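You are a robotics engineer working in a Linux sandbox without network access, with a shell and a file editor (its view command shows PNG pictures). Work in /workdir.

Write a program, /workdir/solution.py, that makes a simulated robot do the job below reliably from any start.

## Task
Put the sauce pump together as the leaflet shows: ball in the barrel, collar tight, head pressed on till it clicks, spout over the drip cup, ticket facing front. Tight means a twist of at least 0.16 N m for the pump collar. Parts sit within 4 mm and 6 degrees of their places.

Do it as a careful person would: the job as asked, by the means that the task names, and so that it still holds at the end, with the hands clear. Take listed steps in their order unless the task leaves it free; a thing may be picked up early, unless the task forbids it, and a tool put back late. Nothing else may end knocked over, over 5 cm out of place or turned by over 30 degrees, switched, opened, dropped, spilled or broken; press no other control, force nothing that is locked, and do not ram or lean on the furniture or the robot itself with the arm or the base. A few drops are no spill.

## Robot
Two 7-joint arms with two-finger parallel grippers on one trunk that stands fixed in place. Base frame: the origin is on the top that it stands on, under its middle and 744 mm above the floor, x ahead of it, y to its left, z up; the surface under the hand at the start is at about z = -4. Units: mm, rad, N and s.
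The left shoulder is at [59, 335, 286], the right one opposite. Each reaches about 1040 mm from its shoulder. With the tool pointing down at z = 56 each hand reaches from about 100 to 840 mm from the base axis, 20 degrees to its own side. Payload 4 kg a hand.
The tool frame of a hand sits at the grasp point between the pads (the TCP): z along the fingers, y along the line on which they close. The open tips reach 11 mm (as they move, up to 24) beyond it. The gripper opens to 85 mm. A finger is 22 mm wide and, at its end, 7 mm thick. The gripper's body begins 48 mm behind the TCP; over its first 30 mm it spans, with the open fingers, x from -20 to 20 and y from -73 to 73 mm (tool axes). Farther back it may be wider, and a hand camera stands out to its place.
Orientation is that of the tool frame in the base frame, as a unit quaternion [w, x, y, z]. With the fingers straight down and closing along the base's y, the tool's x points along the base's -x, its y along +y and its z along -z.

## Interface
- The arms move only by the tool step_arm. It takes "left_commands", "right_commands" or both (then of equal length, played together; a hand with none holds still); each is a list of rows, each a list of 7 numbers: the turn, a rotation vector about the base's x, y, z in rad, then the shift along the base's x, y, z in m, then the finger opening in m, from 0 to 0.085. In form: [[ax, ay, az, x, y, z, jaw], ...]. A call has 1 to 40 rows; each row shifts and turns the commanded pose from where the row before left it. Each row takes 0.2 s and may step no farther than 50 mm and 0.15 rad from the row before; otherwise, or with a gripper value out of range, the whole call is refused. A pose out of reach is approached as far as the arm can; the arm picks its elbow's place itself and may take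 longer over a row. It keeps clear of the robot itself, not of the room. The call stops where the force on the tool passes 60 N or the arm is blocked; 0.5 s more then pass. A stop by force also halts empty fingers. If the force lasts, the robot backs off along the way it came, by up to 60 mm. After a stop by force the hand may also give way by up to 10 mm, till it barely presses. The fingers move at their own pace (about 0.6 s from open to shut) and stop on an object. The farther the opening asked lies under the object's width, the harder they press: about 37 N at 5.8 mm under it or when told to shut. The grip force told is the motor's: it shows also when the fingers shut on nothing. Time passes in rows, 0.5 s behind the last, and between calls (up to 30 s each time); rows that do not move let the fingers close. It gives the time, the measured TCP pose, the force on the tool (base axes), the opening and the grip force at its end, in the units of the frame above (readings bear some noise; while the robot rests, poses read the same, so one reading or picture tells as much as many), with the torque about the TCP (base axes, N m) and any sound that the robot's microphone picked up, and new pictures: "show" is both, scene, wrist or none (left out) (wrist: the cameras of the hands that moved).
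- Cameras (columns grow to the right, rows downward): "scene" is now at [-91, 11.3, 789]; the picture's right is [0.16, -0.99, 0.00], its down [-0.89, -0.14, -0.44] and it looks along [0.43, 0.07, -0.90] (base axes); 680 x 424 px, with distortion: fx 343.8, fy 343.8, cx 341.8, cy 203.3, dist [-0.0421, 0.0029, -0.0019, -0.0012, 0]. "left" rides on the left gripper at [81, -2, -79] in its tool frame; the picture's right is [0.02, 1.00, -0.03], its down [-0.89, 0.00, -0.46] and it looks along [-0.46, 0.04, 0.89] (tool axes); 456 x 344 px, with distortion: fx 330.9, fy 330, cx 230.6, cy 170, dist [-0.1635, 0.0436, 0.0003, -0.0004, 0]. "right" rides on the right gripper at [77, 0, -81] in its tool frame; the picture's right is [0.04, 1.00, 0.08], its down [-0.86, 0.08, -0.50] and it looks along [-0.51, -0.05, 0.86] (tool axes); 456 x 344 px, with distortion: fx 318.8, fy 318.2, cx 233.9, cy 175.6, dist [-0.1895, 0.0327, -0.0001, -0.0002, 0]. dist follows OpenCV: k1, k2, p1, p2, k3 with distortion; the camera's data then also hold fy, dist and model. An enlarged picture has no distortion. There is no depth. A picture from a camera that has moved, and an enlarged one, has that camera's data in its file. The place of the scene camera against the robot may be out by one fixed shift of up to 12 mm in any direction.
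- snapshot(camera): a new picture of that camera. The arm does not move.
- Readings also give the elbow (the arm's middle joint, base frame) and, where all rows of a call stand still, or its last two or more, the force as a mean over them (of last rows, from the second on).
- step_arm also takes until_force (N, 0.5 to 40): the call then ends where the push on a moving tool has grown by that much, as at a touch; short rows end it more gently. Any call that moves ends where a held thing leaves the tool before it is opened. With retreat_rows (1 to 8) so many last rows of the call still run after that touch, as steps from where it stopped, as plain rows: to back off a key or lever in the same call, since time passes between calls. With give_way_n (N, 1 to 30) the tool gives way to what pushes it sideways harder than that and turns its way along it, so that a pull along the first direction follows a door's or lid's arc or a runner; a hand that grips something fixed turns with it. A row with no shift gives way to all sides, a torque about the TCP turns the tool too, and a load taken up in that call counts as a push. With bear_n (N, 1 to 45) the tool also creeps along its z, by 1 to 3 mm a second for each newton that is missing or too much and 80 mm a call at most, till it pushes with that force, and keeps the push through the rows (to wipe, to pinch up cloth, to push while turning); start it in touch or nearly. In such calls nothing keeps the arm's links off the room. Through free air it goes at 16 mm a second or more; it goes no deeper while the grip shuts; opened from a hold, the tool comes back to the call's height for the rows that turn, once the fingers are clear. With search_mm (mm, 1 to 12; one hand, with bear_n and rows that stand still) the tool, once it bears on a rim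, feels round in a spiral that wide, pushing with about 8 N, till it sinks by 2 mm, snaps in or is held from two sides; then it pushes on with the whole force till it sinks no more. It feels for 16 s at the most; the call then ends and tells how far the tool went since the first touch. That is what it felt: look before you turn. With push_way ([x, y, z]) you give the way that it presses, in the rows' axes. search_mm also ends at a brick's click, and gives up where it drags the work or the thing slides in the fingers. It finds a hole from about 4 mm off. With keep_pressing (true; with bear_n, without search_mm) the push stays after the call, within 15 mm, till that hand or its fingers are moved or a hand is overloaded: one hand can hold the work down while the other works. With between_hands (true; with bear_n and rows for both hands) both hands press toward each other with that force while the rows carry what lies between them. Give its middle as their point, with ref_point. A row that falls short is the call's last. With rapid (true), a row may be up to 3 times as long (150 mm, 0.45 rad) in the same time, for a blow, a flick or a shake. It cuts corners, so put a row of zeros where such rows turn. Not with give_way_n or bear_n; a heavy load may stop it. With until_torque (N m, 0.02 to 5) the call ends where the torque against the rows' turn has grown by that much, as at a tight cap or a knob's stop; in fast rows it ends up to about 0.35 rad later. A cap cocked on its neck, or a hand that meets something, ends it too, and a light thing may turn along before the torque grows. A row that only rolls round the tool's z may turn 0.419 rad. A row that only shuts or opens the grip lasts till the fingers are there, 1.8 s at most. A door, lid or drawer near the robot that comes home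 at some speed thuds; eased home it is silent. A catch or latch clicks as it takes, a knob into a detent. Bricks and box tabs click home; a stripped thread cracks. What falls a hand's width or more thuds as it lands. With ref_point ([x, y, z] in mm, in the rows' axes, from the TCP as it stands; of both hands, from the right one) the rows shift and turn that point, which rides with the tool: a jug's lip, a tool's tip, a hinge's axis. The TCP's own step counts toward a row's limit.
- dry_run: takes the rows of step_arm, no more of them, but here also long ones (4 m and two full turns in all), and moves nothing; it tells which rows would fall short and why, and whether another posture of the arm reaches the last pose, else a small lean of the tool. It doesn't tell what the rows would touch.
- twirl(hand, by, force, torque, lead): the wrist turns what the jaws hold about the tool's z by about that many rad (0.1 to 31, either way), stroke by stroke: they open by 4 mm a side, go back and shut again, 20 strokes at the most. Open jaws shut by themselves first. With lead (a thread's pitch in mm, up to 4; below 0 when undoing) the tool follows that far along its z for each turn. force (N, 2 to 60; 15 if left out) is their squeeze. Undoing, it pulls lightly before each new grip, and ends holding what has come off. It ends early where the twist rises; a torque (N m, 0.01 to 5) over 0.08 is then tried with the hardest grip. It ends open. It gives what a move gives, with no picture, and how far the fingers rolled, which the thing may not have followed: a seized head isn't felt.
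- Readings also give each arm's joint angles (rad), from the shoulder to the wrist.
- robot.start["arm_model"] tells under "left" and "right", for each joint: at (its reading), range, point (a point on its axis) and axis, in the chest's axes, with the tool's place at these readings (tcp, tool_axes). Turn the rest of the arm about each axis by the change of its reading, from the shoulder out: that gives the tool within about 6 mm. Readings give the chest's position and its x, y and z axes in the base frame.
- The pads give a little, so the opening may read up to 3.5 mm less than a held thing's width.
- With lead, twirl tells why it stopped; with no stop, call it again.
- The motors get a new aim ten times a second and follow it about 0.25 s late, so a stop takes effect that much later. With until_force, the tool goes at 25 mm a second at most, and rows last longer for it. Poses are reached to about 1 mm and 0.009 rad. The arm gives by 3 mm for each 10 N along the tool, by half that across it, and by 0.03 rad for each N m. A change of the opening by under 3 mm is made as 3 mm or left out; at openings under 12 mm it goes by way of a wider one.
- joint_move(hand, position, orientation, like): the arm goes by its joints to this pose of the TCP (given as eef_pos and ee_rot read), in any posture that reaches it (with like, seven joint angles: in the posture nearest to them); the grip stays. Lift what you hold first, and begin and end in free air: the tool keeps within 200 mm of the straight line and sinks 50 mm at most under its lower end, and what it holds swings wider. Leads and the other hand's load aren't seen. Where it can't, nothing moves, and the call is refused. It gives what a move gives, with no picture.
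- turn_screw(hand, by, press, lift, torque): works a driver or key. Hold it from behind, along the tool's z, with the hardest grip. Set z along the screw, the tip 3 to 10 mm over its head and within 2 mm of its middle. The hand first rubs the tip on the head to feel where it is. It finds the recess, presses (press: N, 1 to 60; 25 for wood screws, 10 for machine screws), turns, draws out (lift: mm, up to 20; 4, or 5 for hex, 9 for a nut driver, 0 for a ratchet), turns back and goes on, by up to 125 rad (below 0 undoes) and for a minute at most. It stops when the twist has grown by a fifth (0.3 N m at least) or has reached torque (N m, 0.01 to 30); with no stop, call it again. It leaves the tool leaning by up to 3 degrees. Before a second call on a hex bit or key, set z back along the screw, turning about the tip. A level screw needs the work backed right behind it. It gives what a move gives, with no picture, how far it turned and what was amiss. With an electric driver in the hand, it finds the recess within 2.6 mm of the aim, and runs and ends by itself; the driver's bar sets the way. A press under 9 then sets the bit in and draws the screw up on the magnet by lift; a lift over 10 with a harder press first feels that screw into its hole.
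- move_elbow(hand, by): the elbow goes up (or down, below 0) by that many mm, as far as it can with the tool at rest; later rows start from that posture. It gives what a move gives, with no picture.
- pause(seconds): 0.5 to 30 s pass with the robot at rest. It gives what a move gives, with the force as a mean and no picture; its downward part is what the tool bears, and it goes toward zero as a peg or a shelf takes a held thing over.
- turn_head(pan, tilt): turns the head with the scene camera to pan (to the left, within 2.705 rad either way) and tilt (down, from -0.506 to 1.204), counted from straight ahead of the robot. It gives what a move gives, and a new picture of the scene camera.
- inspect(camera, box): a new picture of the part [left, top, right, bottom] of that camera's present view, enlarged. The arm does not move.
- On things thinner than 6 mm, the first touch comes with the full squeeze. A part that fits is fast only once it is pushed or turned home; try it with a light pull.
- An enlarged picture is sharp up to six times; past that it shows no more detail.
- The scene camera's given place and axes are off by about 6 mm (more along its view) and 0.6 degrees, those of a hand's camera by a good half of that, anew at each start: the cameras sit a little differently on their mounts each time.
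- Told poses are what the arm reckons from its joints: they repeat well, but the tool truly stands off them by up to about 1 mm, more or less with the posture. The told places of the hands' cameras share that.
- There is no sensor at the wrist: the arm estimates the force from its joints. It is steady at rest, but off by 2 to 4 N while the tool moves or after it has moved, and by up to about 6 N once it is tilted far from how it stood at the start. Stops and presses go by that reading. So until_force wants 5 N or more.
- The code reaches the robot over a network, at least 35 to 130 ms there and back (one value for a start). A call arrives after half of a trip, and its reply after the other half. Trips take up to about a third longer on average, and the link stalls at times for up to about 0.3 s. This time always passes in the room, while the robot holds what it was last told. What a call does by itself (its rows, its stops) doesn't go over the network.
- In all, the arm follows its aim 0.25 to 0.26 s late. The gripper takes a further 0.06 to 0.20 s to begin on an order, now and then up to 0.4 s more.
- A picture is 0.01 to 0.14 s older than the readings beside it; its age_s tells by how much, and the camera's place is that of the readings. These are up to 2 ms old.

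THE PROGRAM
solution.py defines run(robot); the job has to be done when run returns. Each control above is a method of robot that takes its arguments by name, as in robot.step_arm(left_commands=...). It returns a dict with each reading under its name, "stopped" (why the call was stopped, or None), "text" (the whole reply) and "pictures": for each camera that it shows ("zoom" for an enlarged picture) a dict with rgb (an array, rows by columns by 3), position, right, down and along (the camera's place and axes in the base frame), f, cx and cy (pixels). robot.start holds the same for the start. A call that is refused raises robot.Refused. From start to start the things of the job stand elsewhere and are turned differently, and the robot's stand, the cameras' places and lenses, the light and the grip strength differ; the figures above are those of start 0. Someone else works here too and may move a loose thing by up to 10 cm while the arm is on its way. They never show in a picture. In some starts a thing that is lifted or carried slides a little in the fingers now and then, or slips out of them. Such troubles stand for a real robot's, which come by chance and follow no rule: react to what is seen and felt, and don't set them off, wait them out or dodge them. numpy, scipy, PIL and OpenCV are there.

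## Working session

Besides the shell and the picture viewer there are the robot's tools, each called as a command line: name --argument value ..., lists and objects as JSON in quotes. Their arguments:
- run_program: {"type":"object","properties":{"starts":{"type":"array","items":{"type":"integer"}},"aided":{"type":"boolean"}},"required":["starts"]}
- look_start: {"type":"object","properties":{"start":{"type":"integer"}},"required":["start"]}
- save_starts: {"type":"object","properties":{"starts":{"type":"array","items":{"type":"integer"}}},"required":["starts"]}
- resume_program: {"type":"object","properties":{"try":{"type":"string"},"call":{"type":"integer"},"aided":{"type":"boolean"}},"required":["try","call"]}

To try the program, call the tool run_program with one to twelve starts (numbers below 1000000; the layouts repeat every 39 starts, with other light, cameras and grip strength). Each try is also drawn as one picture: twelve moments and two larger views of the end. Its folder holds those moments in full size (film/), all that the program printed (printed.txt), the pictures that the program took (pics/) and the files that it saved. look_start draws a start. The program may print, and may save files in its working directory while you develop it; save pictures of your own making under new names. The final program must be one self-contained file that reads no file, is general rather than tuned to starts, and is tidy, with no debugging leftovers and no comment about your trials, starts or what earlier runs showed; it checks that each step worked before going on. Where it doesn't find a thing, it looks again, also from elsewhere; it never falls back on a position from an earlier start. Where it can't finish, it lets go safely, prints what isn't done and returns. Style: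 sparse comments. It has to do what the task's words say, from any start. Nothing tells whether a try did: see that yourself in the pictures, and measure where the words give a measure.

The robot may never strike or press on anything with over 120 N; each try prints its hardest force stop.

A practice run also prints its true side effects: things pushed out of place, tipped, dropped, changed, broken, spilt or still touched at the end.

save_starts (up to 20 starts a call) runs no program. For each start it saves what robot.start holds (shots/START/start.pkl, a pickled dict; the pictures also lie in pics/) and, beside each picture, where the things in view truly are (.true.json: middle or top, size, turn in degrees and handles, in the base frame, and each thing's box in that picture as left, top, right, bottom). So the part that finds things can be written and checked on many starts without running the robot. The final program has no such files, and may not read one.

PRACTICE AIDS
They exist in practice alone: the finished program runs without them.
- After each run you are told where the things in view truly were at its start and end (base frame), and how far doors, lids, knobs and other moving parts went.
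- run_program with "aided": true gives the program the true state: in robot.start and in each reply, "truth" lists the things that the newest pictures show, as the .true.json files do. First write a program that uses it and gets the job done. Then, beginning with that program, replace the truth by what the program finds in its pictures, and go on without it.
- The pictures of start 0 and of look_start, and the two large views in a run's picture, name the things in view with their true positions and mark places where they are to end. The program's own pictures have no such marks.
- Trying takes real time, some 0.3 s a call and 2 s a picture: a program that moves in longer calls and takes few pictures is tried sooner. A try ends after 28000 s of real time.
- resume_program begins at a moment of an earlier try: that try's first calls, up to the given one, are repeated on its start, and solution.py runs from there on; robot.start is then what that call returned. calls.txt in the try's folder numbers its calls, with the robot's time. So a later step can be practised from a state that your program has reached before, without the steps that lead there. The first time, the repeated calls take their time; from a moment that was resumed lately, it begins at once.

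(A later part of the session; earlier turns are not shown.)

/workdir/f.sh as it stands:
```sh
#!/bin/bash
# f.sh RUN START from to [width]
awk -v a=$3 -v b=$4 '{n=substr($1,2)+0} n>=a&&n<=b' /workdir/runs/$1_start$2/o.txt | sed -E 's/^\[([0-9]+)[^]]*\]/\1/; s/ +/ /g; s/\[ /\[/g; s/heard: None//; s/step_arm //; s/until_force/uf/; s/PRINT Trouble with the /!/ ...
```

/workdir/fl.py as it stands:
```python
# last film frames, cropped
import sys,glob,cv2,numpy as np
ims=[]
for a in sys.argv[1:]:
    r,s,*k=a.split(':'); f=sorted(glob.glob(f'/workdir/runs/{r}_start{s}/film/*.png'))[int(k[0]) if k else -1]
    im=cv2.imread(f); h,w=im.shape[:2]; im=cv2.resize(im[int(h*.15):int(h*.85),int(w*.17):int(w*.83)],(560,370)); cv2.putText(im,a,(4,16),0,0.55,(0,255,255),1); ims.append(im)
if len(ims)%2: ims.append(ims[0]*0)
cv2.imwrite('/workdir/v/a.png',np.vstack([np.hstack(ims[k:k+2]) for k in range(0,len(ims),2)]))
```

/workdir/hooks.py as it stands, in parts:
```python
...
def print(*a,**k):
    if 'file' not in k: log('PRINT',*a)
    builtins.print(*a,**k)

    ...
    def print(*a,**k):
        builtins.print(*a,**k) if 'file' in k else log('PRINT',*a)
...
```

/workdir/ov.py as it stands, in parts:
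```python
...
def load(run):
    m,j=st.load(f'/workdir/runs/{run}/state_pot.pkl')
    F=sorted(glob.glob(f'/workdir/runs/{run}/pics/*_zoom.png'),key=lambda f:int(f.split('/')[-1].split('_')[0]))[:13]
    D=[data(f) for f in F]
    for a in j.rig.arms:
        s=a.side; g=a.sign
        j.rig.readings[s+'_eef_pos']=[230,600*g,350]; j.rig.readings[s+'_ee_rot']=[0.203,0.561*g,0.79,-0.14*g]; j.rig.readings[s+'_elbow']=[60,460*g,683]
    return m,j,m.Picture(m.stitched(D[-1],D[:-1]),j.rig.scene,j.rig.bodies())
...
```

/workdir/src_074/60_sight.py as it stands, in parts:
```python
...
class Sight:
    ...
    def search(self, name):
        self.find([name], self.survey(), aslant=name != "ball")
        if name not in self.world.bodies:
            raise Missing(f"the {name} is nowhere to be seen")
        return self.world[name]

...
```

```bash
cd /workdir && cat jd.py | head -20; python3 - <<'EOF'
import re
t=open('/workdir/runs/074_start198/texts.txt').read()
last=None
for m in re.finditer(r'(?:^|\n)(\d+) (step_arm|joint_move|twirl) (\{.*?\})(.*?)(?=\n\d+ \w+ \{|\Z)',t,re.S):
    j=re.search(r'left_joint angles: (.*)',m[4])
    if j:
        q=eval(j[1])
        if last is None or (q[5]<0)!=(last[5]<0) or (abs(q[4])>1.6)!=(abs(last[4])>1.6): print(m[1],m[2],last,'->',q,re.search(r'left_eef_pos: (.*)',m[4])[1])
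        last=q
EOF
python3 -c "
import pickle,glob
S=pickle.load(open(glob.glob('/workdir/shots/*/start.pkl')[0],'rb'));print([j['range'] for j in S['arm_model']['left']['joints']])"; ./f.sh 074 197 1003 1100 150 | cut -c1-130 | grep -v "m[0-9]* ticket"
```

```text
import sys,re,glob
for d in sys.argv[1:]:
    t=open(d+'/texts.txt').read()
    for side in ('left','right'):
        last=None; out=[]
        for m in re.finditer(r'\n(\d+) step_arm.*?'+side+r'_eef_pos: \[(.*?)\].*?'+side+r'_joint angles: \[(.*?)\]\n'+side+r'_elbow: \[(.*?)\]',t,re.S):
            p=eval(m[2]); q=eval(m[3])
            if abs(p[0]-230)<3 and abs(abs(p[1])-600)<3:
                if last is None or abs(q[0]-last[0])>0.01: out.append(f'{m[1]}:{q[0]:.1f},{q[1]:.1f},{q[2]:.1f}')
                last=q
        print(d,side,' '.join(out))
3 step_arm None -> [1.429, -0.351, 2.552, 1.48, -0.108, 1.766, -0.653] [229.2, 600.9, 349.2]
713 step_arm [0.909, 1.033, -1.068, 1.485, 0.803, 1.363, -0.642] -> [0.201, 1.491, -1.25, 1.77, 2.349, 0.435, -0.977] [357.7, -275.5, 52.4]
721 step_arm [0.007, 1.436, -1.276, 1.983, 2.367, 0.449, -0.99] -> [0.344, 0.332, -0.515, 1.716, 2.206, -0.602, -1.693] [357.6, -192.8, 377.2]
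1003 DROP cup [167.6 -244.8 90. ]
1003 !cup: dropped on purpose.
1006 m117 cup 0.48 s0.52/0.53@0.9 r0.23/0.26@0.2 at [217.5 -16.9 9.3] tilt 2.3 err [23.5 249.1 5.3]
1006 miss cup 4.5 -0.1 2.3
1006 plan cup 56.3r right cost 29.6 grip 9.9 tilt 34 roll 0.8
1016 m118 cup 0.01 l0.08/0.09@0.9 r-0.00/-0.00@1.0 at [216.1 -14.4 10. ] tilt 1.6 err [22.1 251.6 6. ]
1023 m119 cup 0.29 s0.43/0.46@1.0 l0.05/0.06@0.8 r0.53/0.59@0.9 at [223.4 -16.1 10.3] tilt 1.5 err [29.4 249.9 6.3]
1023 plan cup 52.0r right cost 34.0 grip 14.8 tilt 47 roll 0.7
1030 m120 cup 0.13 s0.16/0.18@0.3 l0.07/0.07@0.8 r0.19/0.20@0.9 at [224. -21. 10.] tilt 2.7 err [30. 245. 6.]
1037 m121 cup 0.29 s0.40/0.43@0.9 l0.04/0.04@0.8 r0.60/0.66@0.9 at [223.7 -16.3 9.7] tilt 4.3 err [29.7 249.7 5.7]
1039 right {'uf': 8.0} pos [213.6, -6.8, 30.9] F [1.4, 1.2, 2.0] open 85.3 stop: 
1042 !cup: the fingers did not get hold of the cup.
1045 m122 cup 0.07 s0.14/0.27@0.3 l0.02/0.03@0.8 r0.13/0.14@0.9 at [223.1 -17.2 10.8] tilt 3.3 err [29.1 248.8 6.8]
1052 m123 cup 0.29 s0.36/0.37@1.0 l0.05/0.06@0.9 r0.68/0.70@0.9 at [223.5 -16.3 10.6] tilt 8.0 err [29.5 249.7 6.6]
1052 miss cup 1.8 0.8 8.0
1053 plan cup 47.8r left cost 45.4 grip 11.9 tilt 42 roll -0.8
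1063 m124 cup 0.08 s0.26/0.46@0.1 l0.08/0.10@0.9 r0.09/0.12@0.9 at [217.3 -17.7 12. ] tilt 8.2 err [23.3 248.3 8. ]
1070 m125 cup 0.21 s0.14/0.14@0.2 l0.57/0.59@0.9 r0.05/0.06@1.0 at [225. -15.8 12.2] tilt 8.8 err [31. 250.2 8.2]
1088 m126 cup 0.71 s0.84/0.86@1.0 l0.58/0.77@1.0 r0.77/0.84@1.0 at [194.4 -265.3 4.4] tilt 0.2 err [0.4 0.7 0.4]
1091 m127 cup 0.45 s0.49/0.56@0.8 l0.36/0.57@0.7 r0.57/0.67@0.7 at [221.7 -16. -7.9] tilt 1.7 err [27.7 250. -11.9]
1091 plan cup 38.0r left cost 26.6 grip 5.8 tilt 36 roll 1.3
1098 m128 cup 0.71 s0.77/0.80@0.7 l0.68/0.82@1.0 r0.76/0.83@0.9 at [194.9 -266.2 4.6] tilt 0.1 err [0.9 -0.2 0.6]
1100 left {'uf': 8.0} pos [201.1, -264.8, 25.6] F [0.3, 0.6, -1.9] open 63.2 stop: Traceback (most recent call last):
  File "<string>", line 3, in <module>
    S=pickle.load(open(glob.glob('/workdir/shots/*/start.pkl')[0],'rb'));print([j['range'] for j in S['arm_model']['left']['joints']])
                                                                                                    ~~~~~~~~~~~~~~~~~~~~~~^^^^^^^^^^
KeyError: 'joints'
```

```bash
cd /workdir && ./f.sh 074 200 546 621 135 | grep -v " m[0-9]* plunger" | head -16; echo; ./f.sh 074 212 300 450 125 | grep -v " m[0-9]* \|plan" | head -22; ./f.sh 074 212 725 762 135 | grep -v "plan\|slide" | head -16;  python3 fl.py 074:200 074:212 074:203 074:210
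```

```text
548 DROP spring [375. 56.7 199.9]
548 !spring: dropped on purpose.
554 miss spring 0.0 0.0 0.0
554 STEP plunger
554 miss plunger 144.3 -119.0 0.1
559 plan plunger 0.3r left cost 1.4 grip 0.3 tilt 0 roll 1.5
567 left {'uf': 8.0} pos [306.3, -71.0, 58.9] F [0.7, 1.5, 0.5] open 25.9 stop: 
575 slide [1.9 -0.6 -4.1] [0.4 2. -0. ]
583 slide [1.4 -0.1 -8.1] [0. 4.7 -0. ]
590 slide [-0.6 -0.1 -6.3] [0. 4. 0.]
598 slide [0.2 0. 0.2] [-0.1 2.1 0.1]
599 left {} pos [373.7, 47.5, 199.7] F [-0.3, 2.9, 1.7] open 11.2 stop: stopped in row 2 (left hand): the force on the tool passed its 
599 !plunger: the left hand met something.
608 slide [0. 0.1 -0.4] [-0.2 -1.3 0.2]
610 left {} pos [373.9, 48.0, 199.5] F [0.3, 1.9, 1.9] open 11.2 stop: stopped in row 2 (left hand): the force on the tool passed its l
610 !plunger: the left hand met something.

302 DROP spring [357.3 -0.4 194.2]
302 !spring: dropped on purpose.
308 miss spring 0.0 0.0 0.0
308 STEP plunger
308 miss plunger 343.3 -124.0 0.1
320 right {'uf': 8.0} pos [556.6, -280.4, 50.6] F [1.0, 0.6, -0.1] open 25.7 stop: 
324 right {} pos [453.3, -83.8, 231.8] F [0.0, -1.3, -0.5] open 24.7 stop: heard: thud
324 DROP plunger [453.3 -83.8 231.8]
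324 !plunger: dropped on purpose.
355 settle s1 22cpu 3
358 miss plunger 158.1 -185.6 97.6
370 right {'uf': 8.0} pos [471.8, -85.9, 20.0] F [0.6, 0.0, 0.6] open 25.2 stop: 
375 right {'uf': 6.0} pos [342.9, 166.7, 19.3] F [1.2, -1.0, 4.1] open 11.3 stop: 
381 miss plunger 171.9 -185.3 97.3
397 left {'uf': 8.0} pos [355.1, 167.0, 19.3] F [-1.2, -2.1, -0.2] open 25.7 stop: 
404 slide [0.1 -1.1 0.7] [0.3 0. 0.9]
406 left {'uf': 6.0} pos [358.5, 16.9, 186.1] F [0.9, -0.5, -2.5] open 11.3 TOUCH 
427 slide [4.2 0.2 -4. ] [-0.1 0. 0.3]
432 miss plunger 0.9 0.0 0.1
432 STEP collar
432 miss collar 196.6 -115.9 0.3
443 left {'uf': 8.0} pos [191.7, -108.8, 32.2] F [0.4, 0.1, -0.7] open 64.1 stop: 
726 m90 collar 0.39 s0.38/0.39@0.8 l0.41/0.42@1.0 r0.67/0.74@0.6 at [358.3 -2.5 208.9] tilt 0.4 err [-0.7 0.5 -0.1]
728 left {'uf': 6.0} pos [358.8, -2.9, 179.7] F [1.0, -0.3, 0.7] open 48.5 TOUCH 
733 m91 collar 0.36 s0.37/0.38@0.8 l0.37/0.38@1.0 r0.75/0.80@0.6 at [357.8 -2.8 209. ] tilt 0.4 err [-0.2 0.2 0. ]
736 m92 collar 0.39 s0.37/0.38@0.8 l0.40/0.42@1.0 r0.64/0.71@0.6 at [357.7 -2.7 208.9] tilt 0.4 err [-0.3 0.3 -0.1]
738 left {'uf': 6.0} pos [358.9, -3.4, 179.7] F [0.9, -0.4, 0.3] open 48.5 TOUCH 
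739 left {'bear_n': 10.0, 'search_mm': 3, 'push_way': [0, 0, -1]} pos [355.4, -2.4, 177.8] F [0.5, -2.6, 6.8] open 48.5 stop: 
740 left {'uf': 6.0} pos [354.8, -1.8, 177.7] F [0.1, 0.5, 0.2] open 48.5 TOUCH 
746 m93 collar 0.38 s0.36/0.37@0.8 l0.41/0.42@1.0 r0.76/0.82@0.6 at [358.6 -3.3 211.2] tilt 0.6 err [-0.4 -0.3 0.2]
749 m94 collar 0.38 s0.36/0.37@0.8 l0.40/0.41@1.0 r0.68/0.75@0.6 at [358.5 -3.3 211.2] tilt 0.6 err [-0.5 -0.3 0.2]
753 m95 collar 0.36 s0.35/0.36@0.7 l0.39/0.40@1.0 r0.78/0.82@0.6 at [356.4 -3.2 209.7] tilt 0.4 err [0.4 -0.2 0.7]
756 m96 collar 0.35 s0.34/0.35@0.8 l0.37/0.38@1.0 r0.70/0.77@0.6 at [356.4 -3.2 209.6] tilt 0.4 err [0.4 -0.2 0.6]
758 left {'uf': 6.0} pos [356.9, -2.7, 177.5] F [-0.3, -0.7, 0.2] open 48.5 TOUCH 
759 left {'bear_n': 14.0, 'search_mm': 3, 'push_way': [0, 0, -1]} pos [353.6, -3.2, 176.3] F [0.1, -1.5, 7.1] open 48.5 stop: 
760 left {'uf': 6.0} pos [352.8, -2.0, 176.3] F [1.4, -1.1, 0.9] open 48.5 TOUCH 
762 !collar: the collar does not go in.
```

View /workdir/v/a.png

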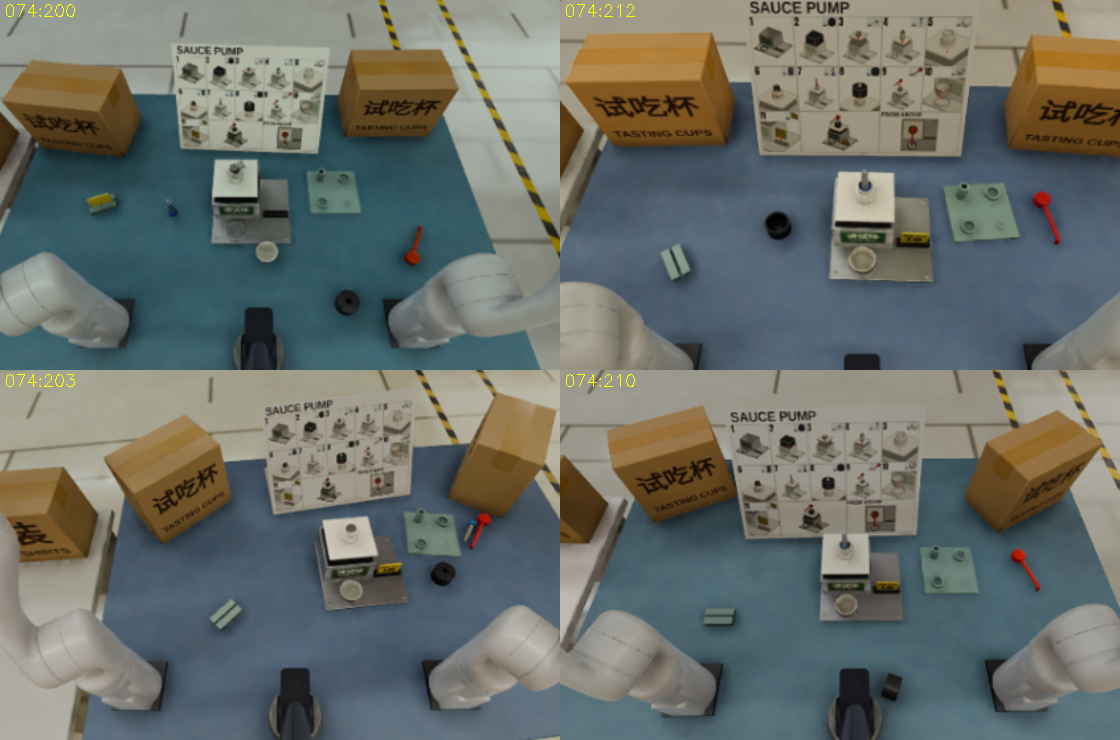

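```bash
cd /workdir && ls && wc -l src/* && cat drop.json && cat ap.sh && cat build.py
```

```text
__pycache__
a.txt
ap.sh
b.txt
ba.py
ba0.pkl
ba2.py
build.py
col.pkl
dev.py
drop.full
drop.json
drop.off
ds.py
ed.py
ev.sh
f.sh
faces.pkl
fl.py
hooks.py
jd.py
lint.py
mont.py
mv.py
neg.py
o.sh
ov.py
p_find.py
p_survey.py
pc.py
pics
potlist.txt
probe2.py
probe_lib.py
pv.py
r.sh
resume.off
rm.py
runs
sh.py
shots
sm.sh
solution.py
src
src_039
src_062
src_067
src_074
st.py
start0
t1.py
t10.py
t11.py
t12.py
t13.py
t14.py
t15.py
t16.py
t16b.py
t17.py
t18.py
t19.py
t2.py
t20.py
t21.py
t22.py
t23.py
t24.py
t25.py
t26.py
t27.py
t28.py
t29.py
t3.py
t30.py
t31.py
t32.py
t33.py
t34.py
t35.py
t36.py
t37.py
t38.py
t39.py
t4.py
t40.py
t41.py
t42.py
t43.py
t44.py
t5.py
t6.py
t7.py
t8.py
t9.py
truth.py
tx.sh
v
   390 src/10_geometry.py
   136 src/20_models.py
   374 src/30_vision.py
   203 src/40_world.py
   247 src/50_robot.py
   171 src/55_motion.py
   310 src/60_sight.py
   113 src/70_plan.py
   500 src/80_task.py
  2444 total
{"pot":0.9,"lid":0.4,"barrel":0.4,"ball":0.3,"spring":0.4,"plunger":0.5,"collar":0.6,"head":0.7,"cup":0.7,"ticket":0.7}
#!/bin/bash
# apply edit script from stdin, then dev build
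cd /workdir && python3 -c "import sys; from ed import *; exec(sys.stdin.read())" && python3 build.py hooks.py "$@" && python3 -m pyflakes solution.py 2>/dev/null | grep -v -E "redefinition|imported but|unable" ; python3 -c "import ast;ast.parse(open('/workdir/solution.py').read())"
import glob,sys
def text(extra=()):
    return ''.join(open(f).read() for f in sorted(glob.glob('/workdir/src/[0-9]*.py')))+''.join('\n'+open(f).read() for f in extra)
if __name__=='__main__':
    open('/workdir/solution.py','w').write(text(sys.argv[1:]))
```

```bash
cd /workdir && cat src/80_task.py
```

```text
# ---------------------------------------------------------------- the job

# The leaflet's steps: the part, the thing that takes it and its place there; the heights over that place
# at which it is lined up and from which on it is caught there; and the push in N that it is set in with.
Step = namedtuple("Step", "part parent place hover catch push")
STEPS = [
    Step("pot", "stand", (0, 0, 5.3), 90, 0, 6),
    Step("lid", "pot", (0, 0, 95.2), 25, 0, 6),
    Step("barrel", "lid", (0, 0, -85.5), 128, 0, 6),
    Step("ball", "lid", (0, 0, -25.5), 84, 0, 6),
    Step("spring", "lid", (0, 0, -10.5), 66, 0, 6),
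    Step("plunger", "lid", (0, 0, 25.5), 31, 13, 18),
    Step("collar", "lid", (0, 0, 17.2), 86, 14, 6),
    Step("head", "lid", (0, 0, 82.7), 21, 5, 18),
    Step("cup", "stand", (-95, 0, 5.3), 15, 0, 6),
    Step("ticket", "stand", (-48.6, -100, 7), 24, 0, 6),
]
PARTS = [step.part for step in STEPS]
HIDDEN = "ball", "spring"
TOUCH = 6.0

Home = namedtuple("Home", "at tool")  # the poses of a part and of the tool when it was picked up


class Seat:
    """The pose that a part is to take, and the height that the fingers have to stay above."""

    def __init__(self, step, at, symmetry, rim):
        self.step, self.at, self.symmetry, self.rim = step, at, symmetry, rim

    def tool_pose(self, at, tool, jaw):
        T = at @ tool
        return shifted(T, EZ * max(0, self.rim + 1.5 - hand_model("hand", jaw).moved(T).foot))

    def options(self, arm, tool, jaw):
        if self.step.push > TOUCH and norm(tool[:2, 3]) > 30:
            return []
        poses = [at @ tool for at in spins(self.at, self.symmetry)]
        rise = (self.tool_pose(self.at, tool, jaw) - poses[0])[:3, 3]
        return [(arm, shifted(T, rise)) for T in poses]

    def miss(self, body):
        """How far a body's top is off sideways and upward, and by what angle it is turned."""
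        error = inverse(nearest_spin(self.at, body.at, self.symmetry)) @ body.at
        top = EZ * body.height
        offset = apply(error, top) - top
        return norm(offset[:2]), offset[2], norm(rotvec_of(error[:3, :3]))


class Job:
    def __init__(self, robot):
        self.rig, self.world = Rig(robot), World()
        self.mover = Mover(self.rig, self.world)
        self.sight = Sight(self.rig, self.world, self.mover)
        self.done, self.homes, self.fastened, self.corrections = [], {}, set(), 0

    def seat(self, step):
        parent, place = self.world[step.parent], np.multiply(step.place, self.world.scale)
        origin, yaw = apply(parent.at, (*place[:2], parent.height)) + EZ * (place[2] - parent.height), parent.yaw
        if step.part == "head":
            yaw = heading(origin - self.seated("cup").origin)
        rim = parent.top if step.part in (*HIDDEN, "plunger") else self.world.table
        return Seat(step, upright(origin, yaw), symmetry_of(step.part), rim)

    def loose_seat(self, name, at):
        return Seat(Step(name, None, None, 50, 0, TOUCH), at, 1, self.world.table)

    def seated(self, name):
        return Body(name, SHAPES[name], self.seat(STEPS[PARTS.index(name)]).at, self.world.scale)

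    def approach(self, name, seat):
        """Brings a hand near a part, if possible in a grip that suits its seat. Returns the plan, by the latest look."""
        for _ in range(5):
            body = self.world[name]
            plan = seat and plan_transfer(self.mover, body, seat) or plan_transfer(self.mover, body, None)
            if plan:
                self.mover.bring(plan.arm, before_grip(body, plan), plan.grip.jaw)
            seen = self.sight.refresh(name)
            change = nearest_spin(seen.at, body.at, symmetry_of(name)) @ inverse(body.at)
            if plan and is_near(change @ plan.pick, plan.pick, 5, 0.1):
                return plan._replace(pick=change @ plan.pick)
            if not plan and is_near(change @ body.at, body.at, 4, 0.5):
                self.make_room(seen)
        raise Trouble(f"there was no way to grip the {name}")

    def pick(self, name, seat):
        _, arm, grip, target = plan = self.approach(name, seat)
        body = self.world[name]
        start, tips = before_grip(body, plan), hand_model("hand", grip.jaw).moved(target).foot
        lift = EZ * (start - target)[2, 3]
        arm.move([start])
        if hand_model("hand", grip.width).moved(target).foot < body.foot + 1:
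            error = EZ * np.clip(arm.lower(shifted(target, EZ * (body.foot - tips - 6)), TOUCH) - 6, -3, 3)
            target, body = shifted(target, error), body.moved(shifted(body.at, error))
        blocked = arm.lower(target, TOUCH + 2) > 2
        if not blocked:
            arm.set_jaw(max(grip.width - 6, 0))
        if not arm.is_gripping or abs(arm.opening - grip.width) > 4:
            self.mover.failures.append((arm, target))
            if blocked or arm.is_gripping:
                self.mover.bad_holds.append(grip.hold)
            arm.set_jaw(grip.jaw)
            arm.move([start], stride=15)
            raise Trouble(f"the fingers did not get hold of the {name}")
        arm.load = body.moved(inverse(target) @ body.at)
        self.homes[name] = Home(self.world.bodies.pop(name).at, target)
        arm.move([shifted(target, lift)], stride=12)
        return arm

    def line_up(self, arm, seat, T):
        """Holds the part over its seat, measures both, and returns the seat and the tool's pose at it."""
        for attempt in range(5):
            at = nearest_spin(seat.at, T @ arm.load.at, seat.symmetry)
            hover = shifted(at, EZ * seat.step.hover * self.world.scale) @ inverse(arm.load.at)
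            settled = attempt and is_near(hover, arm.aim, 2, 0.02 * attempt)
            if is_near(hover, shifted(arm.aim, EZ * (hover - arm.aim)[2, 3]), 10, 0.2):
                arm.move([hover], stride=15)
            else:
                self.mover.bring(arm, hover)
            if not arm.is_gripping:
                raise Trouble(f"the {arm.load.name} slipped out")
            if settled:
                return seat, seat.tool_pose(at, inverse(arm.load.at), arm.opening)
            before = arm.load.at
            self.sight.measure_held(arm, seat.step.parent)
            if not is_near(arm.load.at, before, 40, 0.2):
                raise Trouble(f"the {arm.load.name} has turned in the fingers")
            seat = self.seat(seat.step) if seat.step.parent else seat
        raise Trouble(f"the {arm.load.name} does not line up")

    def insert(self, arm, seat, T):
        """Lowers the held part into a seat. Returns whether it has yet to fall the rest of the way."""
        step = seat.step
        for attempt in range(3):
            seat, T = self.line_up(arm, seat, T)
            falls = seat.miss(arm.load.moved(T @ arm.load.at))[1] > 1
            bottom = T if falls else shifted(T, -5 * EZ)
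            arm.lower(bottom, TOUCH)
            if attempt and (arm.at - T)[2, 3] > step.catch + 2:
                arm.feel_for_seat(TOUCH + 4 * attempt)
                bottom = shifted(arm.aim, EZ * (bottom - arm.aim)[2, 3])
                arm.lower(bottom, TOUCH)
            gap = (arm.at - T)[2, 3]
            if step.push > TOUCH:
                arm.push(bottom, step.push + 5 * attempt)
                with suppress(Trouble):
                    self.sight.measure_held(arm, step.parent)
                gap = 0 if self.rig.clicked else seat.miss(arm.held)[1]
            if gap <= step.catch + 2:
                return falls
            arm.rise(8)
        raise Trouble(f"the {step.part} does not go in")

    def deliver(self, arm, seat):
        """Puts the held part into a seat, or aside if this grip does not allow that."""
        for gap in 14, 6:
            jaw = max(arm.opening + gap, 12.5)
            T = self.mover.best_pose(seat.options(arm, inverse(arm.load.at), arm.opening), jaw)[2]
            if T is not None:
                falls = self.insert(arm, seat, T)
                body = self.let_go(arm, jaw)
                if falls:
                    self.world.put(body.moved(nearest_spin(seat.at, body.at, 0)))
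                return
        if arm.load.name == "ticket" and abs(arm.load.at[2, 0]) > 0.96 and seat.step.parent:
            self.deliver(self.hand_over(arm, seat), seat)
        else:
            self.set_down(arm, seat)

    def hand_over(self, giver, seat):
        """Passes the ticket, held flat by its edges, to the other hand, which takes it by its faces."""
        taker, = (arm for arm in self.rig.arms if arm is not giver)
        hold, jaw, top = HOLDS["ticket"][0], 18.0, unit(EZ - giver.sign * EY)
        tips = pose(EZ * (hold.floor + 2) * self.world.scale, turn(EX * hold.lean[0]) @ turn(EZ * PI / 2))
        grips = spins(tips @ pose(EZ * fingertip(hold.width), DOWN), 2)
        grips = [grip for grip in grips if self.mover.best_pose(seat.options(taker, grip, hold.width), jaw)[1]] or grips

        def grip_at(at):
            return self.mover.best_pose([(taker, at @ grip) for grip in grips], jaw)[2]

        for _ in range(2):
            face = top * (1, 1, -1) * np.sign(giver.load.at[2, 0])
            places = [pose(spot + z * EZ, np.c_[face, np.cross(top, face), top])
                      for spot in self.world.free_spots(20) for z in (200, 300)]
            self.mover.visit([(giver, at @ inverse(giver.load.at)) for at in places if grip_at(at) is not None], giver.opening)
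            self.sight.measure_held(giver, None)
            if giver.held.axis[2] > 0:
                break
        T = grip_at(giver.held.at)
        if T is None:
            raise Trouble("the other hand cannot take it over")
        self.mover.travel(taker, T @ on(0, 0, -45), jaw)
        if taker.lower(T, TOUCH + 2) < 2:
            taker.set_jaw(0)
        if not taker.is_gripping:
            taker.set_jaw(jaw)
            taker.draw_back(30)
            raise Trouble("the other hand did not get hold of it")
        taker.load, giver.load = giver.held.moved(inverse(taker.at) @ giver.held.at), None
        giver.set_jaw(giver.opening + 14)
        giver.draw_back(40)
        return taker

    def set_down(self, arm, seat=None):
        """Lowers the held part onto a free place, if possible one from where it can be taken to its seat."""
        load, jaw, options = arm.load, max(arm.opening + 12, 12.5), []
        body = load.moved(self.homes[load.name].tool @ load.at if load.name in SLENDER else pose(R=righted(load)))
        centred = shifted(body.at, -np.r_[body.middle[:2], body.foot])
        spots = self.world.free_spots(body.reach + 20)
        for at in [at @ centred for spot in spots for at in spins(pose(spot), 8)]:
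            T = at @ inverse(load.at)
            option = arm, shifted(T, EZ * max(self.world.table + 1.2 - hand_model("hand", jaw).moved(T).foot, 0))
            if self.mover.best_pose([option], jaw, limit=6)[1]:
                options.append(option)
                if seat and len(options) < 16 and plan_transfer(self.mover, load.moved(at), seat):
                    options = [option]
                    break
        _, T = self.mover.visit(options, jaw, lift=30)
        arm.lower(shifted(T, -2 * EZ), TOUCH)
        self.sight.refresh(self.let_go(arm, jaw).name)

    def let_go(self, arm, jaw):
        body, arm.load = arm.held, None
        self.world.put(body)
        arm.set_jaw(jaw)
        arm.draw_back(max(body.top + 20 - arm.hand.foot, 20))
        return body

    def put_back(self, arm):
        """Gets rid of a held part: where it stood before, on a free place, or straight down."""
        name = arm.load.name
        with suppress(Trouble):
            self.deliver(arm, self.loose_seat(name, self.homes[name].at))
        if arm.load:
            with suppress(Trouble):
                self.set_down(arm)
        if arm.load:
            arm.lower(shifted(arm.aim, EZ * (self.world.table - arm.held.foot)), TOUCH)
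            self.let_go(arm, arm.opening + 12)

    def from_above(self, at, symmetry, opening, jaw, ignored, lift):
        """Brings a hand straight over a pose. Returns it and the tool pose that puts its fingertips there."""
        poses = [spin @ pose(EZ * fingertip(opening), DOWN) for spin in spins(at, symmetry)]
        return self.mover.visit(list(itertools.product(self.rig.arms, poses)), jaw, ignored, lift)

    def straddle(self, body, at):
        """Sets the open fingers round a part of the pump that is to be turned about the axis of a pose."""
        hold = HOLDS[body.name][0]
        width, tips = hold.width * body.scale, shifted(at, EZ * hold.floor * body.scale)
        arm, T = self.from_above(tips, 2 * symmetry_of(body.name), width, width + 16, [body.name, "lid"], 35)
        if arm.lower(T, TOUCH + 2) > 2:
            arm.rise(35)
            raise Trouble(f"the fingers met something on their way to the {body.name}")
        return arm, width

    def tighten(self, collar):
        arm, _ = self.straddle(collar, pose(collar.origin))
        reply = self.rig.call("twirl", hand=arm.side, by=24, force=25, torque=0.4, lead=4)
        arm.aim, arm.samples, arm.jaw = arm.at, 1, min(arm.opening, 85.0)
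        if "rose to the torque" in reply["text"]:
            self.fastened.add("collar")
        arm.rise(40)
        self.sight.update(self.world["lid"])

    def press(self, body, seat):
        """Presses a part home from the top with shut fingertips."""
        arm, T = self.from_above(shifted(seat.at, EZ * (body.top - seat.at[2, 3])), 0, 0, 0, [body.name], 20)
        bottom = shifted(T, EZ * (seat.at[2, 3] + body.height - body.top - 5))
        arm.lower(bottom, TOUCH)
        arm.push(bottom, 44)
        arm.move([shifted(T, 25 * EZ)], stride=15)
        arm.set_jaw(60)
        if body.name == "head" and not (self.rig.clicked or "head" in self.fastened):
            raise Trouble("it did not click")

    def put_fingers_on(self, body, places, way, angle=0.0, jaw=0.0):
        """Sets the fingertips on a body, if a hand can shift and turn so far from one of the places. Returns that hand."""
        poses = [at @ pose(EZ * fingertip(jaw), DOWN) for at in places]
        options = [(arm, T) for arm, T in itertools.product(self.rig.arms, poses)
                   if all(self.mover.best_pose([(arm, shifted(yawed(T, share * angle), share * way))], jaw, [body.name])[1]
                          for share in (0, 1, 0.5, 0.25, 0.75))]
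        if not options:
            return None
        arm, T = self.mover.visit(options, jaw, [body.name], 15)
        arm.lower(shifted(T, EZ * (body.foot - body.top)), TOUCH)
        return arm

    def drag(self, body):
        """Tries to slide a part under the fingertips to where there is more room, or to roll it as far as they reach."""
        ways = self.world.ways_out(body, self.rig.fixtures)
        ways.sort(key=lambda way: not plan_transfer(self.mover, body.moved(shifted(body.at, way)), None))
        for way, leans in itertools.product(ways, ([0], both(0.4), both(0.7))):
            way = unit(way) * 28 if rolls(body) else way
            spot = body.middle - unit(way) * 0.3 * min(norm(way), body.top - body.foot)
            places = [at @ pose(R=turn(EY * lean)) @ on(-PAD * np.sign(lean), 0) for lean in leans
                      for at in spins(upright((*spot[:2], body.top), heading(way)), 2 if rolls(body) else 12)]
            if arm := self.put_fingers_on(body, places, way):
                arm.follow([shifted(arm.aim, way)], stride=3, bear_n=TOUCH, push_way=[0, 0, -1])
                self.world.put(body.moved(shifted(body.at, way / (2 if rolls(body) else 1))))
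                return arm
        return None

    def swivel(self, pot):
        """Tries to turn a pot that lies on its side under the open fingertips, so that a hand can get at its mouth."""
        top, choices = upright((*pot.middle[:2], pot.top), heading(pot.axis) + PI / 4), []
        for angle in np.radians([sign * degrees for degrees in range(30, 181, 30) for sign in (1, -1)]):
            after = pot.moved(yawed(top, angle) @ inverse(top) @ pot.at)
            if plan := plan_transfer(self.mover, after, None):
                choices.append((plan.cost + abs(angle), angle, after))
        for _, angle, after in sorted(choices, key=first):
            if arm := self.put_fingers_on(pot, spins(top, 4), 0 * EZ, angle, 85.0):
                arm.follow([yawed(arm.aim, angle)], bear_n=2 * TOUCH, push_way=[0, 0, -1])
                self.world.put(after)
                return arm
        return None

    def topple(self, pot):
        """Tries to tip a fallen pot toward standing, over a lower edge, with the fingertips on the edge above it."""
        for way in self.world.ways_over(pot, self.rig.fixtures):
            edge = upright((*(pot.middle + way * pot.height / 2)[:2], pot.top), heading(way))
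            arc = [pot.height * (np.sin(angle) * way + (np.cos(angle) - 1) * EZ) for angle in np.arange(1, 11) / 10]
            if arm := self.put_fingers_on(pot, spins(edge, 2), arc[-1] + 45 * way):
                arm.follow([shifted(arm.aim, shift) for shift in arc], stride=4, bear_n=TOUCH)
                arm.lower(shifted(arm.aim, 45 * way), 2 * TOUCH)
                return arm
        return None

    def make_room(self, body):
        """Shifts a part that cannot be gripped as it lies."""
        fallen_pot = body.name == "pot" and body.axis[2] < 0.3
        arm = fallen_pot and (self.topple(body) or self.swivel(body)) or self.drag(body)
        if not arm:
            raise Trouble(f"no hand can get at the {body.name}")
        arm.rise(body.top + 20 - arm.hand.foot)
        self.mover.park(arm)
        if not self.sight.update(self.world[body.name], Sight.CLEAR):
            self.sight.search(body.name)

    def straighten(self, head, seat):
        """Stands the fastened head upright, with its spout over the cup's place."""
        self.corrections += 1
        arm, width = self.straddle(head, head.at)
        arm.set_jaw(width - 3)
        arm.move([shifted(seat.at, EZ * (head.at - seat.at)[2, 3]) @ inverse(head.at) @ arm.aim], stride=3)
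        arm.set_jaw(width + 16)
        arm.rise(40)

    def reseat(self, lid):
        """Lifts the lid a little by the collar and sets it back into the pot."""
        change = nearest_spin(self.seated("lid").at, lid.at, 4) @ inverse(lid.at)
        collar = self.seated("collar").moved(pose(lid.point(STEPS[PARTS.index("collar")].place), lid.at[:3, :3]))
        plan = plan_transfer(self.mover, collar, None)
        if not plan:
            raise Trouble("no hand can set the lid back")
        _, arm, grip, T = plan
        self.mover.bring(arm, T @ on(0, 0, -30), grip.jaw)
        if arm.lower(T, TOUCH + 2) < 2:
            arm.set_jaw(grip.width - 6)
            arm.move([shifted(T, 8 * EZ), shifted(change @ T, 10 * EZ)], stride=5)
            if arm.lower(shifted(change @ T, -3 * EZ), TOUCH) > 5:
                arm.feel_for_seat(TOUCH + 4)
            arm.set_jaw(grip.jaw)
            for body in self.world.without():
                if body is lid or body.name == "head" and body.foot > collar.top:
                    self.world.put(body.moved(change @ body.at))
        arm.draw_back(25)

    def check_lid(self):
        """Makes sure that the work on the pump has not lifted the lid onto the pot's rim."""
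        for attempt in range(5):
            lid, score, _ = self.sight.measure(self.world["lid"], span=16)
            if score > Sight.LIKELY:
                self.world.put(lid)
            if self.world["lid"].point(circle(8) * 46)[:, 2].max() < self.seated("lid").origin[2] + 3:
                return
            if attempt:
                self.reseat(self.world["lid"])
            self.mover.park_all()
        raise Trouble("the lid does not sit on the pot")

    def clear_way(self, step):
        """Puts aside the loose parts that lie where this one has to go."""
        ghost = self.seated(step.part)
        blockers = [body for body in self.world.without(step.part, *self.done) if step.parent == "stand"
                    and body.name in PARTS and ghost.clearance(body.cloud * (1, 1, 0) + EZ * ghost.foot) < 4]
        for body in sorted(blockers, key=lambda body: not plan_transfer(self.mover, body, None)):
            self.set_down(self.pick(body.name, None))

    def locate(self, step):
        """Where a part is. One that was put in its seat or lost on the way is looked for there first."""
        name, seat = step.part, self.seat(step)
        body, seated = self.world.bodies.get(name), self.seated(name)
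        if body and seat.miss(body)[0] > 15:
            return body
        if name in HIDDEN:
            if name in self.sight.contents(self.seated("barrel")):
                self.world.put(seated)
                return seated
        elif body:
            return self.sight.refresh(name)
        elif name in self.homes:
            for height in sorted({0, 0.7 * step.catch}):
                if self.sight.update(seated.moved(shifted(seated.at, height * EZ)), Sight.SURE):
                    return self.world[name]
        return self.sight.search(name)

    def advance(self, step):
        """Does the next thing that a step needs. Returns whether it is complete."""
        name = step.part
        for arm in self.rig.arms:
            if arm.load and arm.load.name == name:
                self.deliver(arm, self.seat(step))
            elif arm.load:
                self.set_down(arm)
        if name == "head":
            self.check_lid()
        body, seat = self.locate(step), self.seat(step)
        aside, above, angle = seat.miss(body)
        centred = aside < 18 and is_upright(body) if name == "head" else aside < 12 and body.axis[2] > 0.98
        caught = step.catch and centred and -12 < above < step.catch + 3
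        if caught and self.rig.clicked:
            self.fastened.add(name)
        if not caught and (aside > 3.5 or angle > 0.075 or abs(above) > 3.5):
            self.sight.check([part for part in PARTS if part != name and part not in self.done])
            self.clear_way(step)
            self.deliver(self.pick(name, seat), seat)
        elif name == "collar" and (above > 3 or name not in self.fastened):
            self.tighten(body)
        elif caught and (above > 5 if name in self.fastened else above > 3.5 or name == "head"):
            self.press(body, seat)
        elif name == "head" and angle > 0.045 + 0.015 * self.corrections:
            self.straighten(body, seat)
        else:
            self.world.put(body.moved(shifted(body.at, -above * EZ)))
            return True
        return False

    def install(self, step):
        troubles = []
        for _ in range(14):
            try:
                if self.advance(step):
                    return
            except Trouble as trouble:
                print(f"Trouble with the {step.part}: {trouble}.")
                troubles.append(str(trouble))
                self.check_grip(give_up=len(troubles) % 3 == 0)
                if troubles.count(troubles[-1]) == (2 if isinstance(trouble, Missing) else 4):
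                    break
        raise Trouble(f"the {step.part} could not be put in its place")

    def check_grip(self, give_up):
        for arm in self.rig.arms:
            if arm.load:
                arm.set_jaw(arm.jaw)
                if not arm.is_gripping:
                    arm.load = None
                elif give_up:
                    with suppress(Trouble):
                        self.put_back(arm)

    def prepare(self):
        self.rig.turn_head(0.0, 1.02)
        self.sight.calibrate(self.sight.survey())
        self.sight.find(["board", "pot", "lid", "barrel", "collar", "head", "cup", "ticket", "plunger", "spring", "ball"],
                        self.sight.survey())
        if "ticket" in self.world.bodies:
            ticket = self.world["ticket"]
            under = upright((*ticket.origin[:2], self.world.table), ticket.yaw)
            self.sight.update(Body("rest", SHAPES["rest"], under, self.world.scale))

    def assemble(self):
        for step in STEPS[len(self.done):]:
            self.install(step)
            self.done.append(step.part)
            if step.part in ("barrel", "plunger", "collar"):
                self.world.join(step.parent, step.part, pose(step.place))
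        for step in reversed(STEPS[PARTS.index("head"):]):
            self.mover.park_all()
            self.done.remove(step.part)
            self.install(step)
            self.done.append(step.part)

    def finish(self):
        """Sets down whatever a hand still holds and takes both hands away."""
        with suppress(Trouble, Unsafe):
            self.check_grip(give_up=True)
        for arm in self.rig.arms:
            with suppress(Trouble, Unsafe):
                self.mover.park(arm)


def run(robot):
    job = Job(robot)
    try:
        job.prepare()
        job.assemble()
    except Exception as reason:
        print(f"Stopped: {reason}. Not done: {', '.join(part for part in PARTS if part not in job.done)}.")
    job.finish()
```

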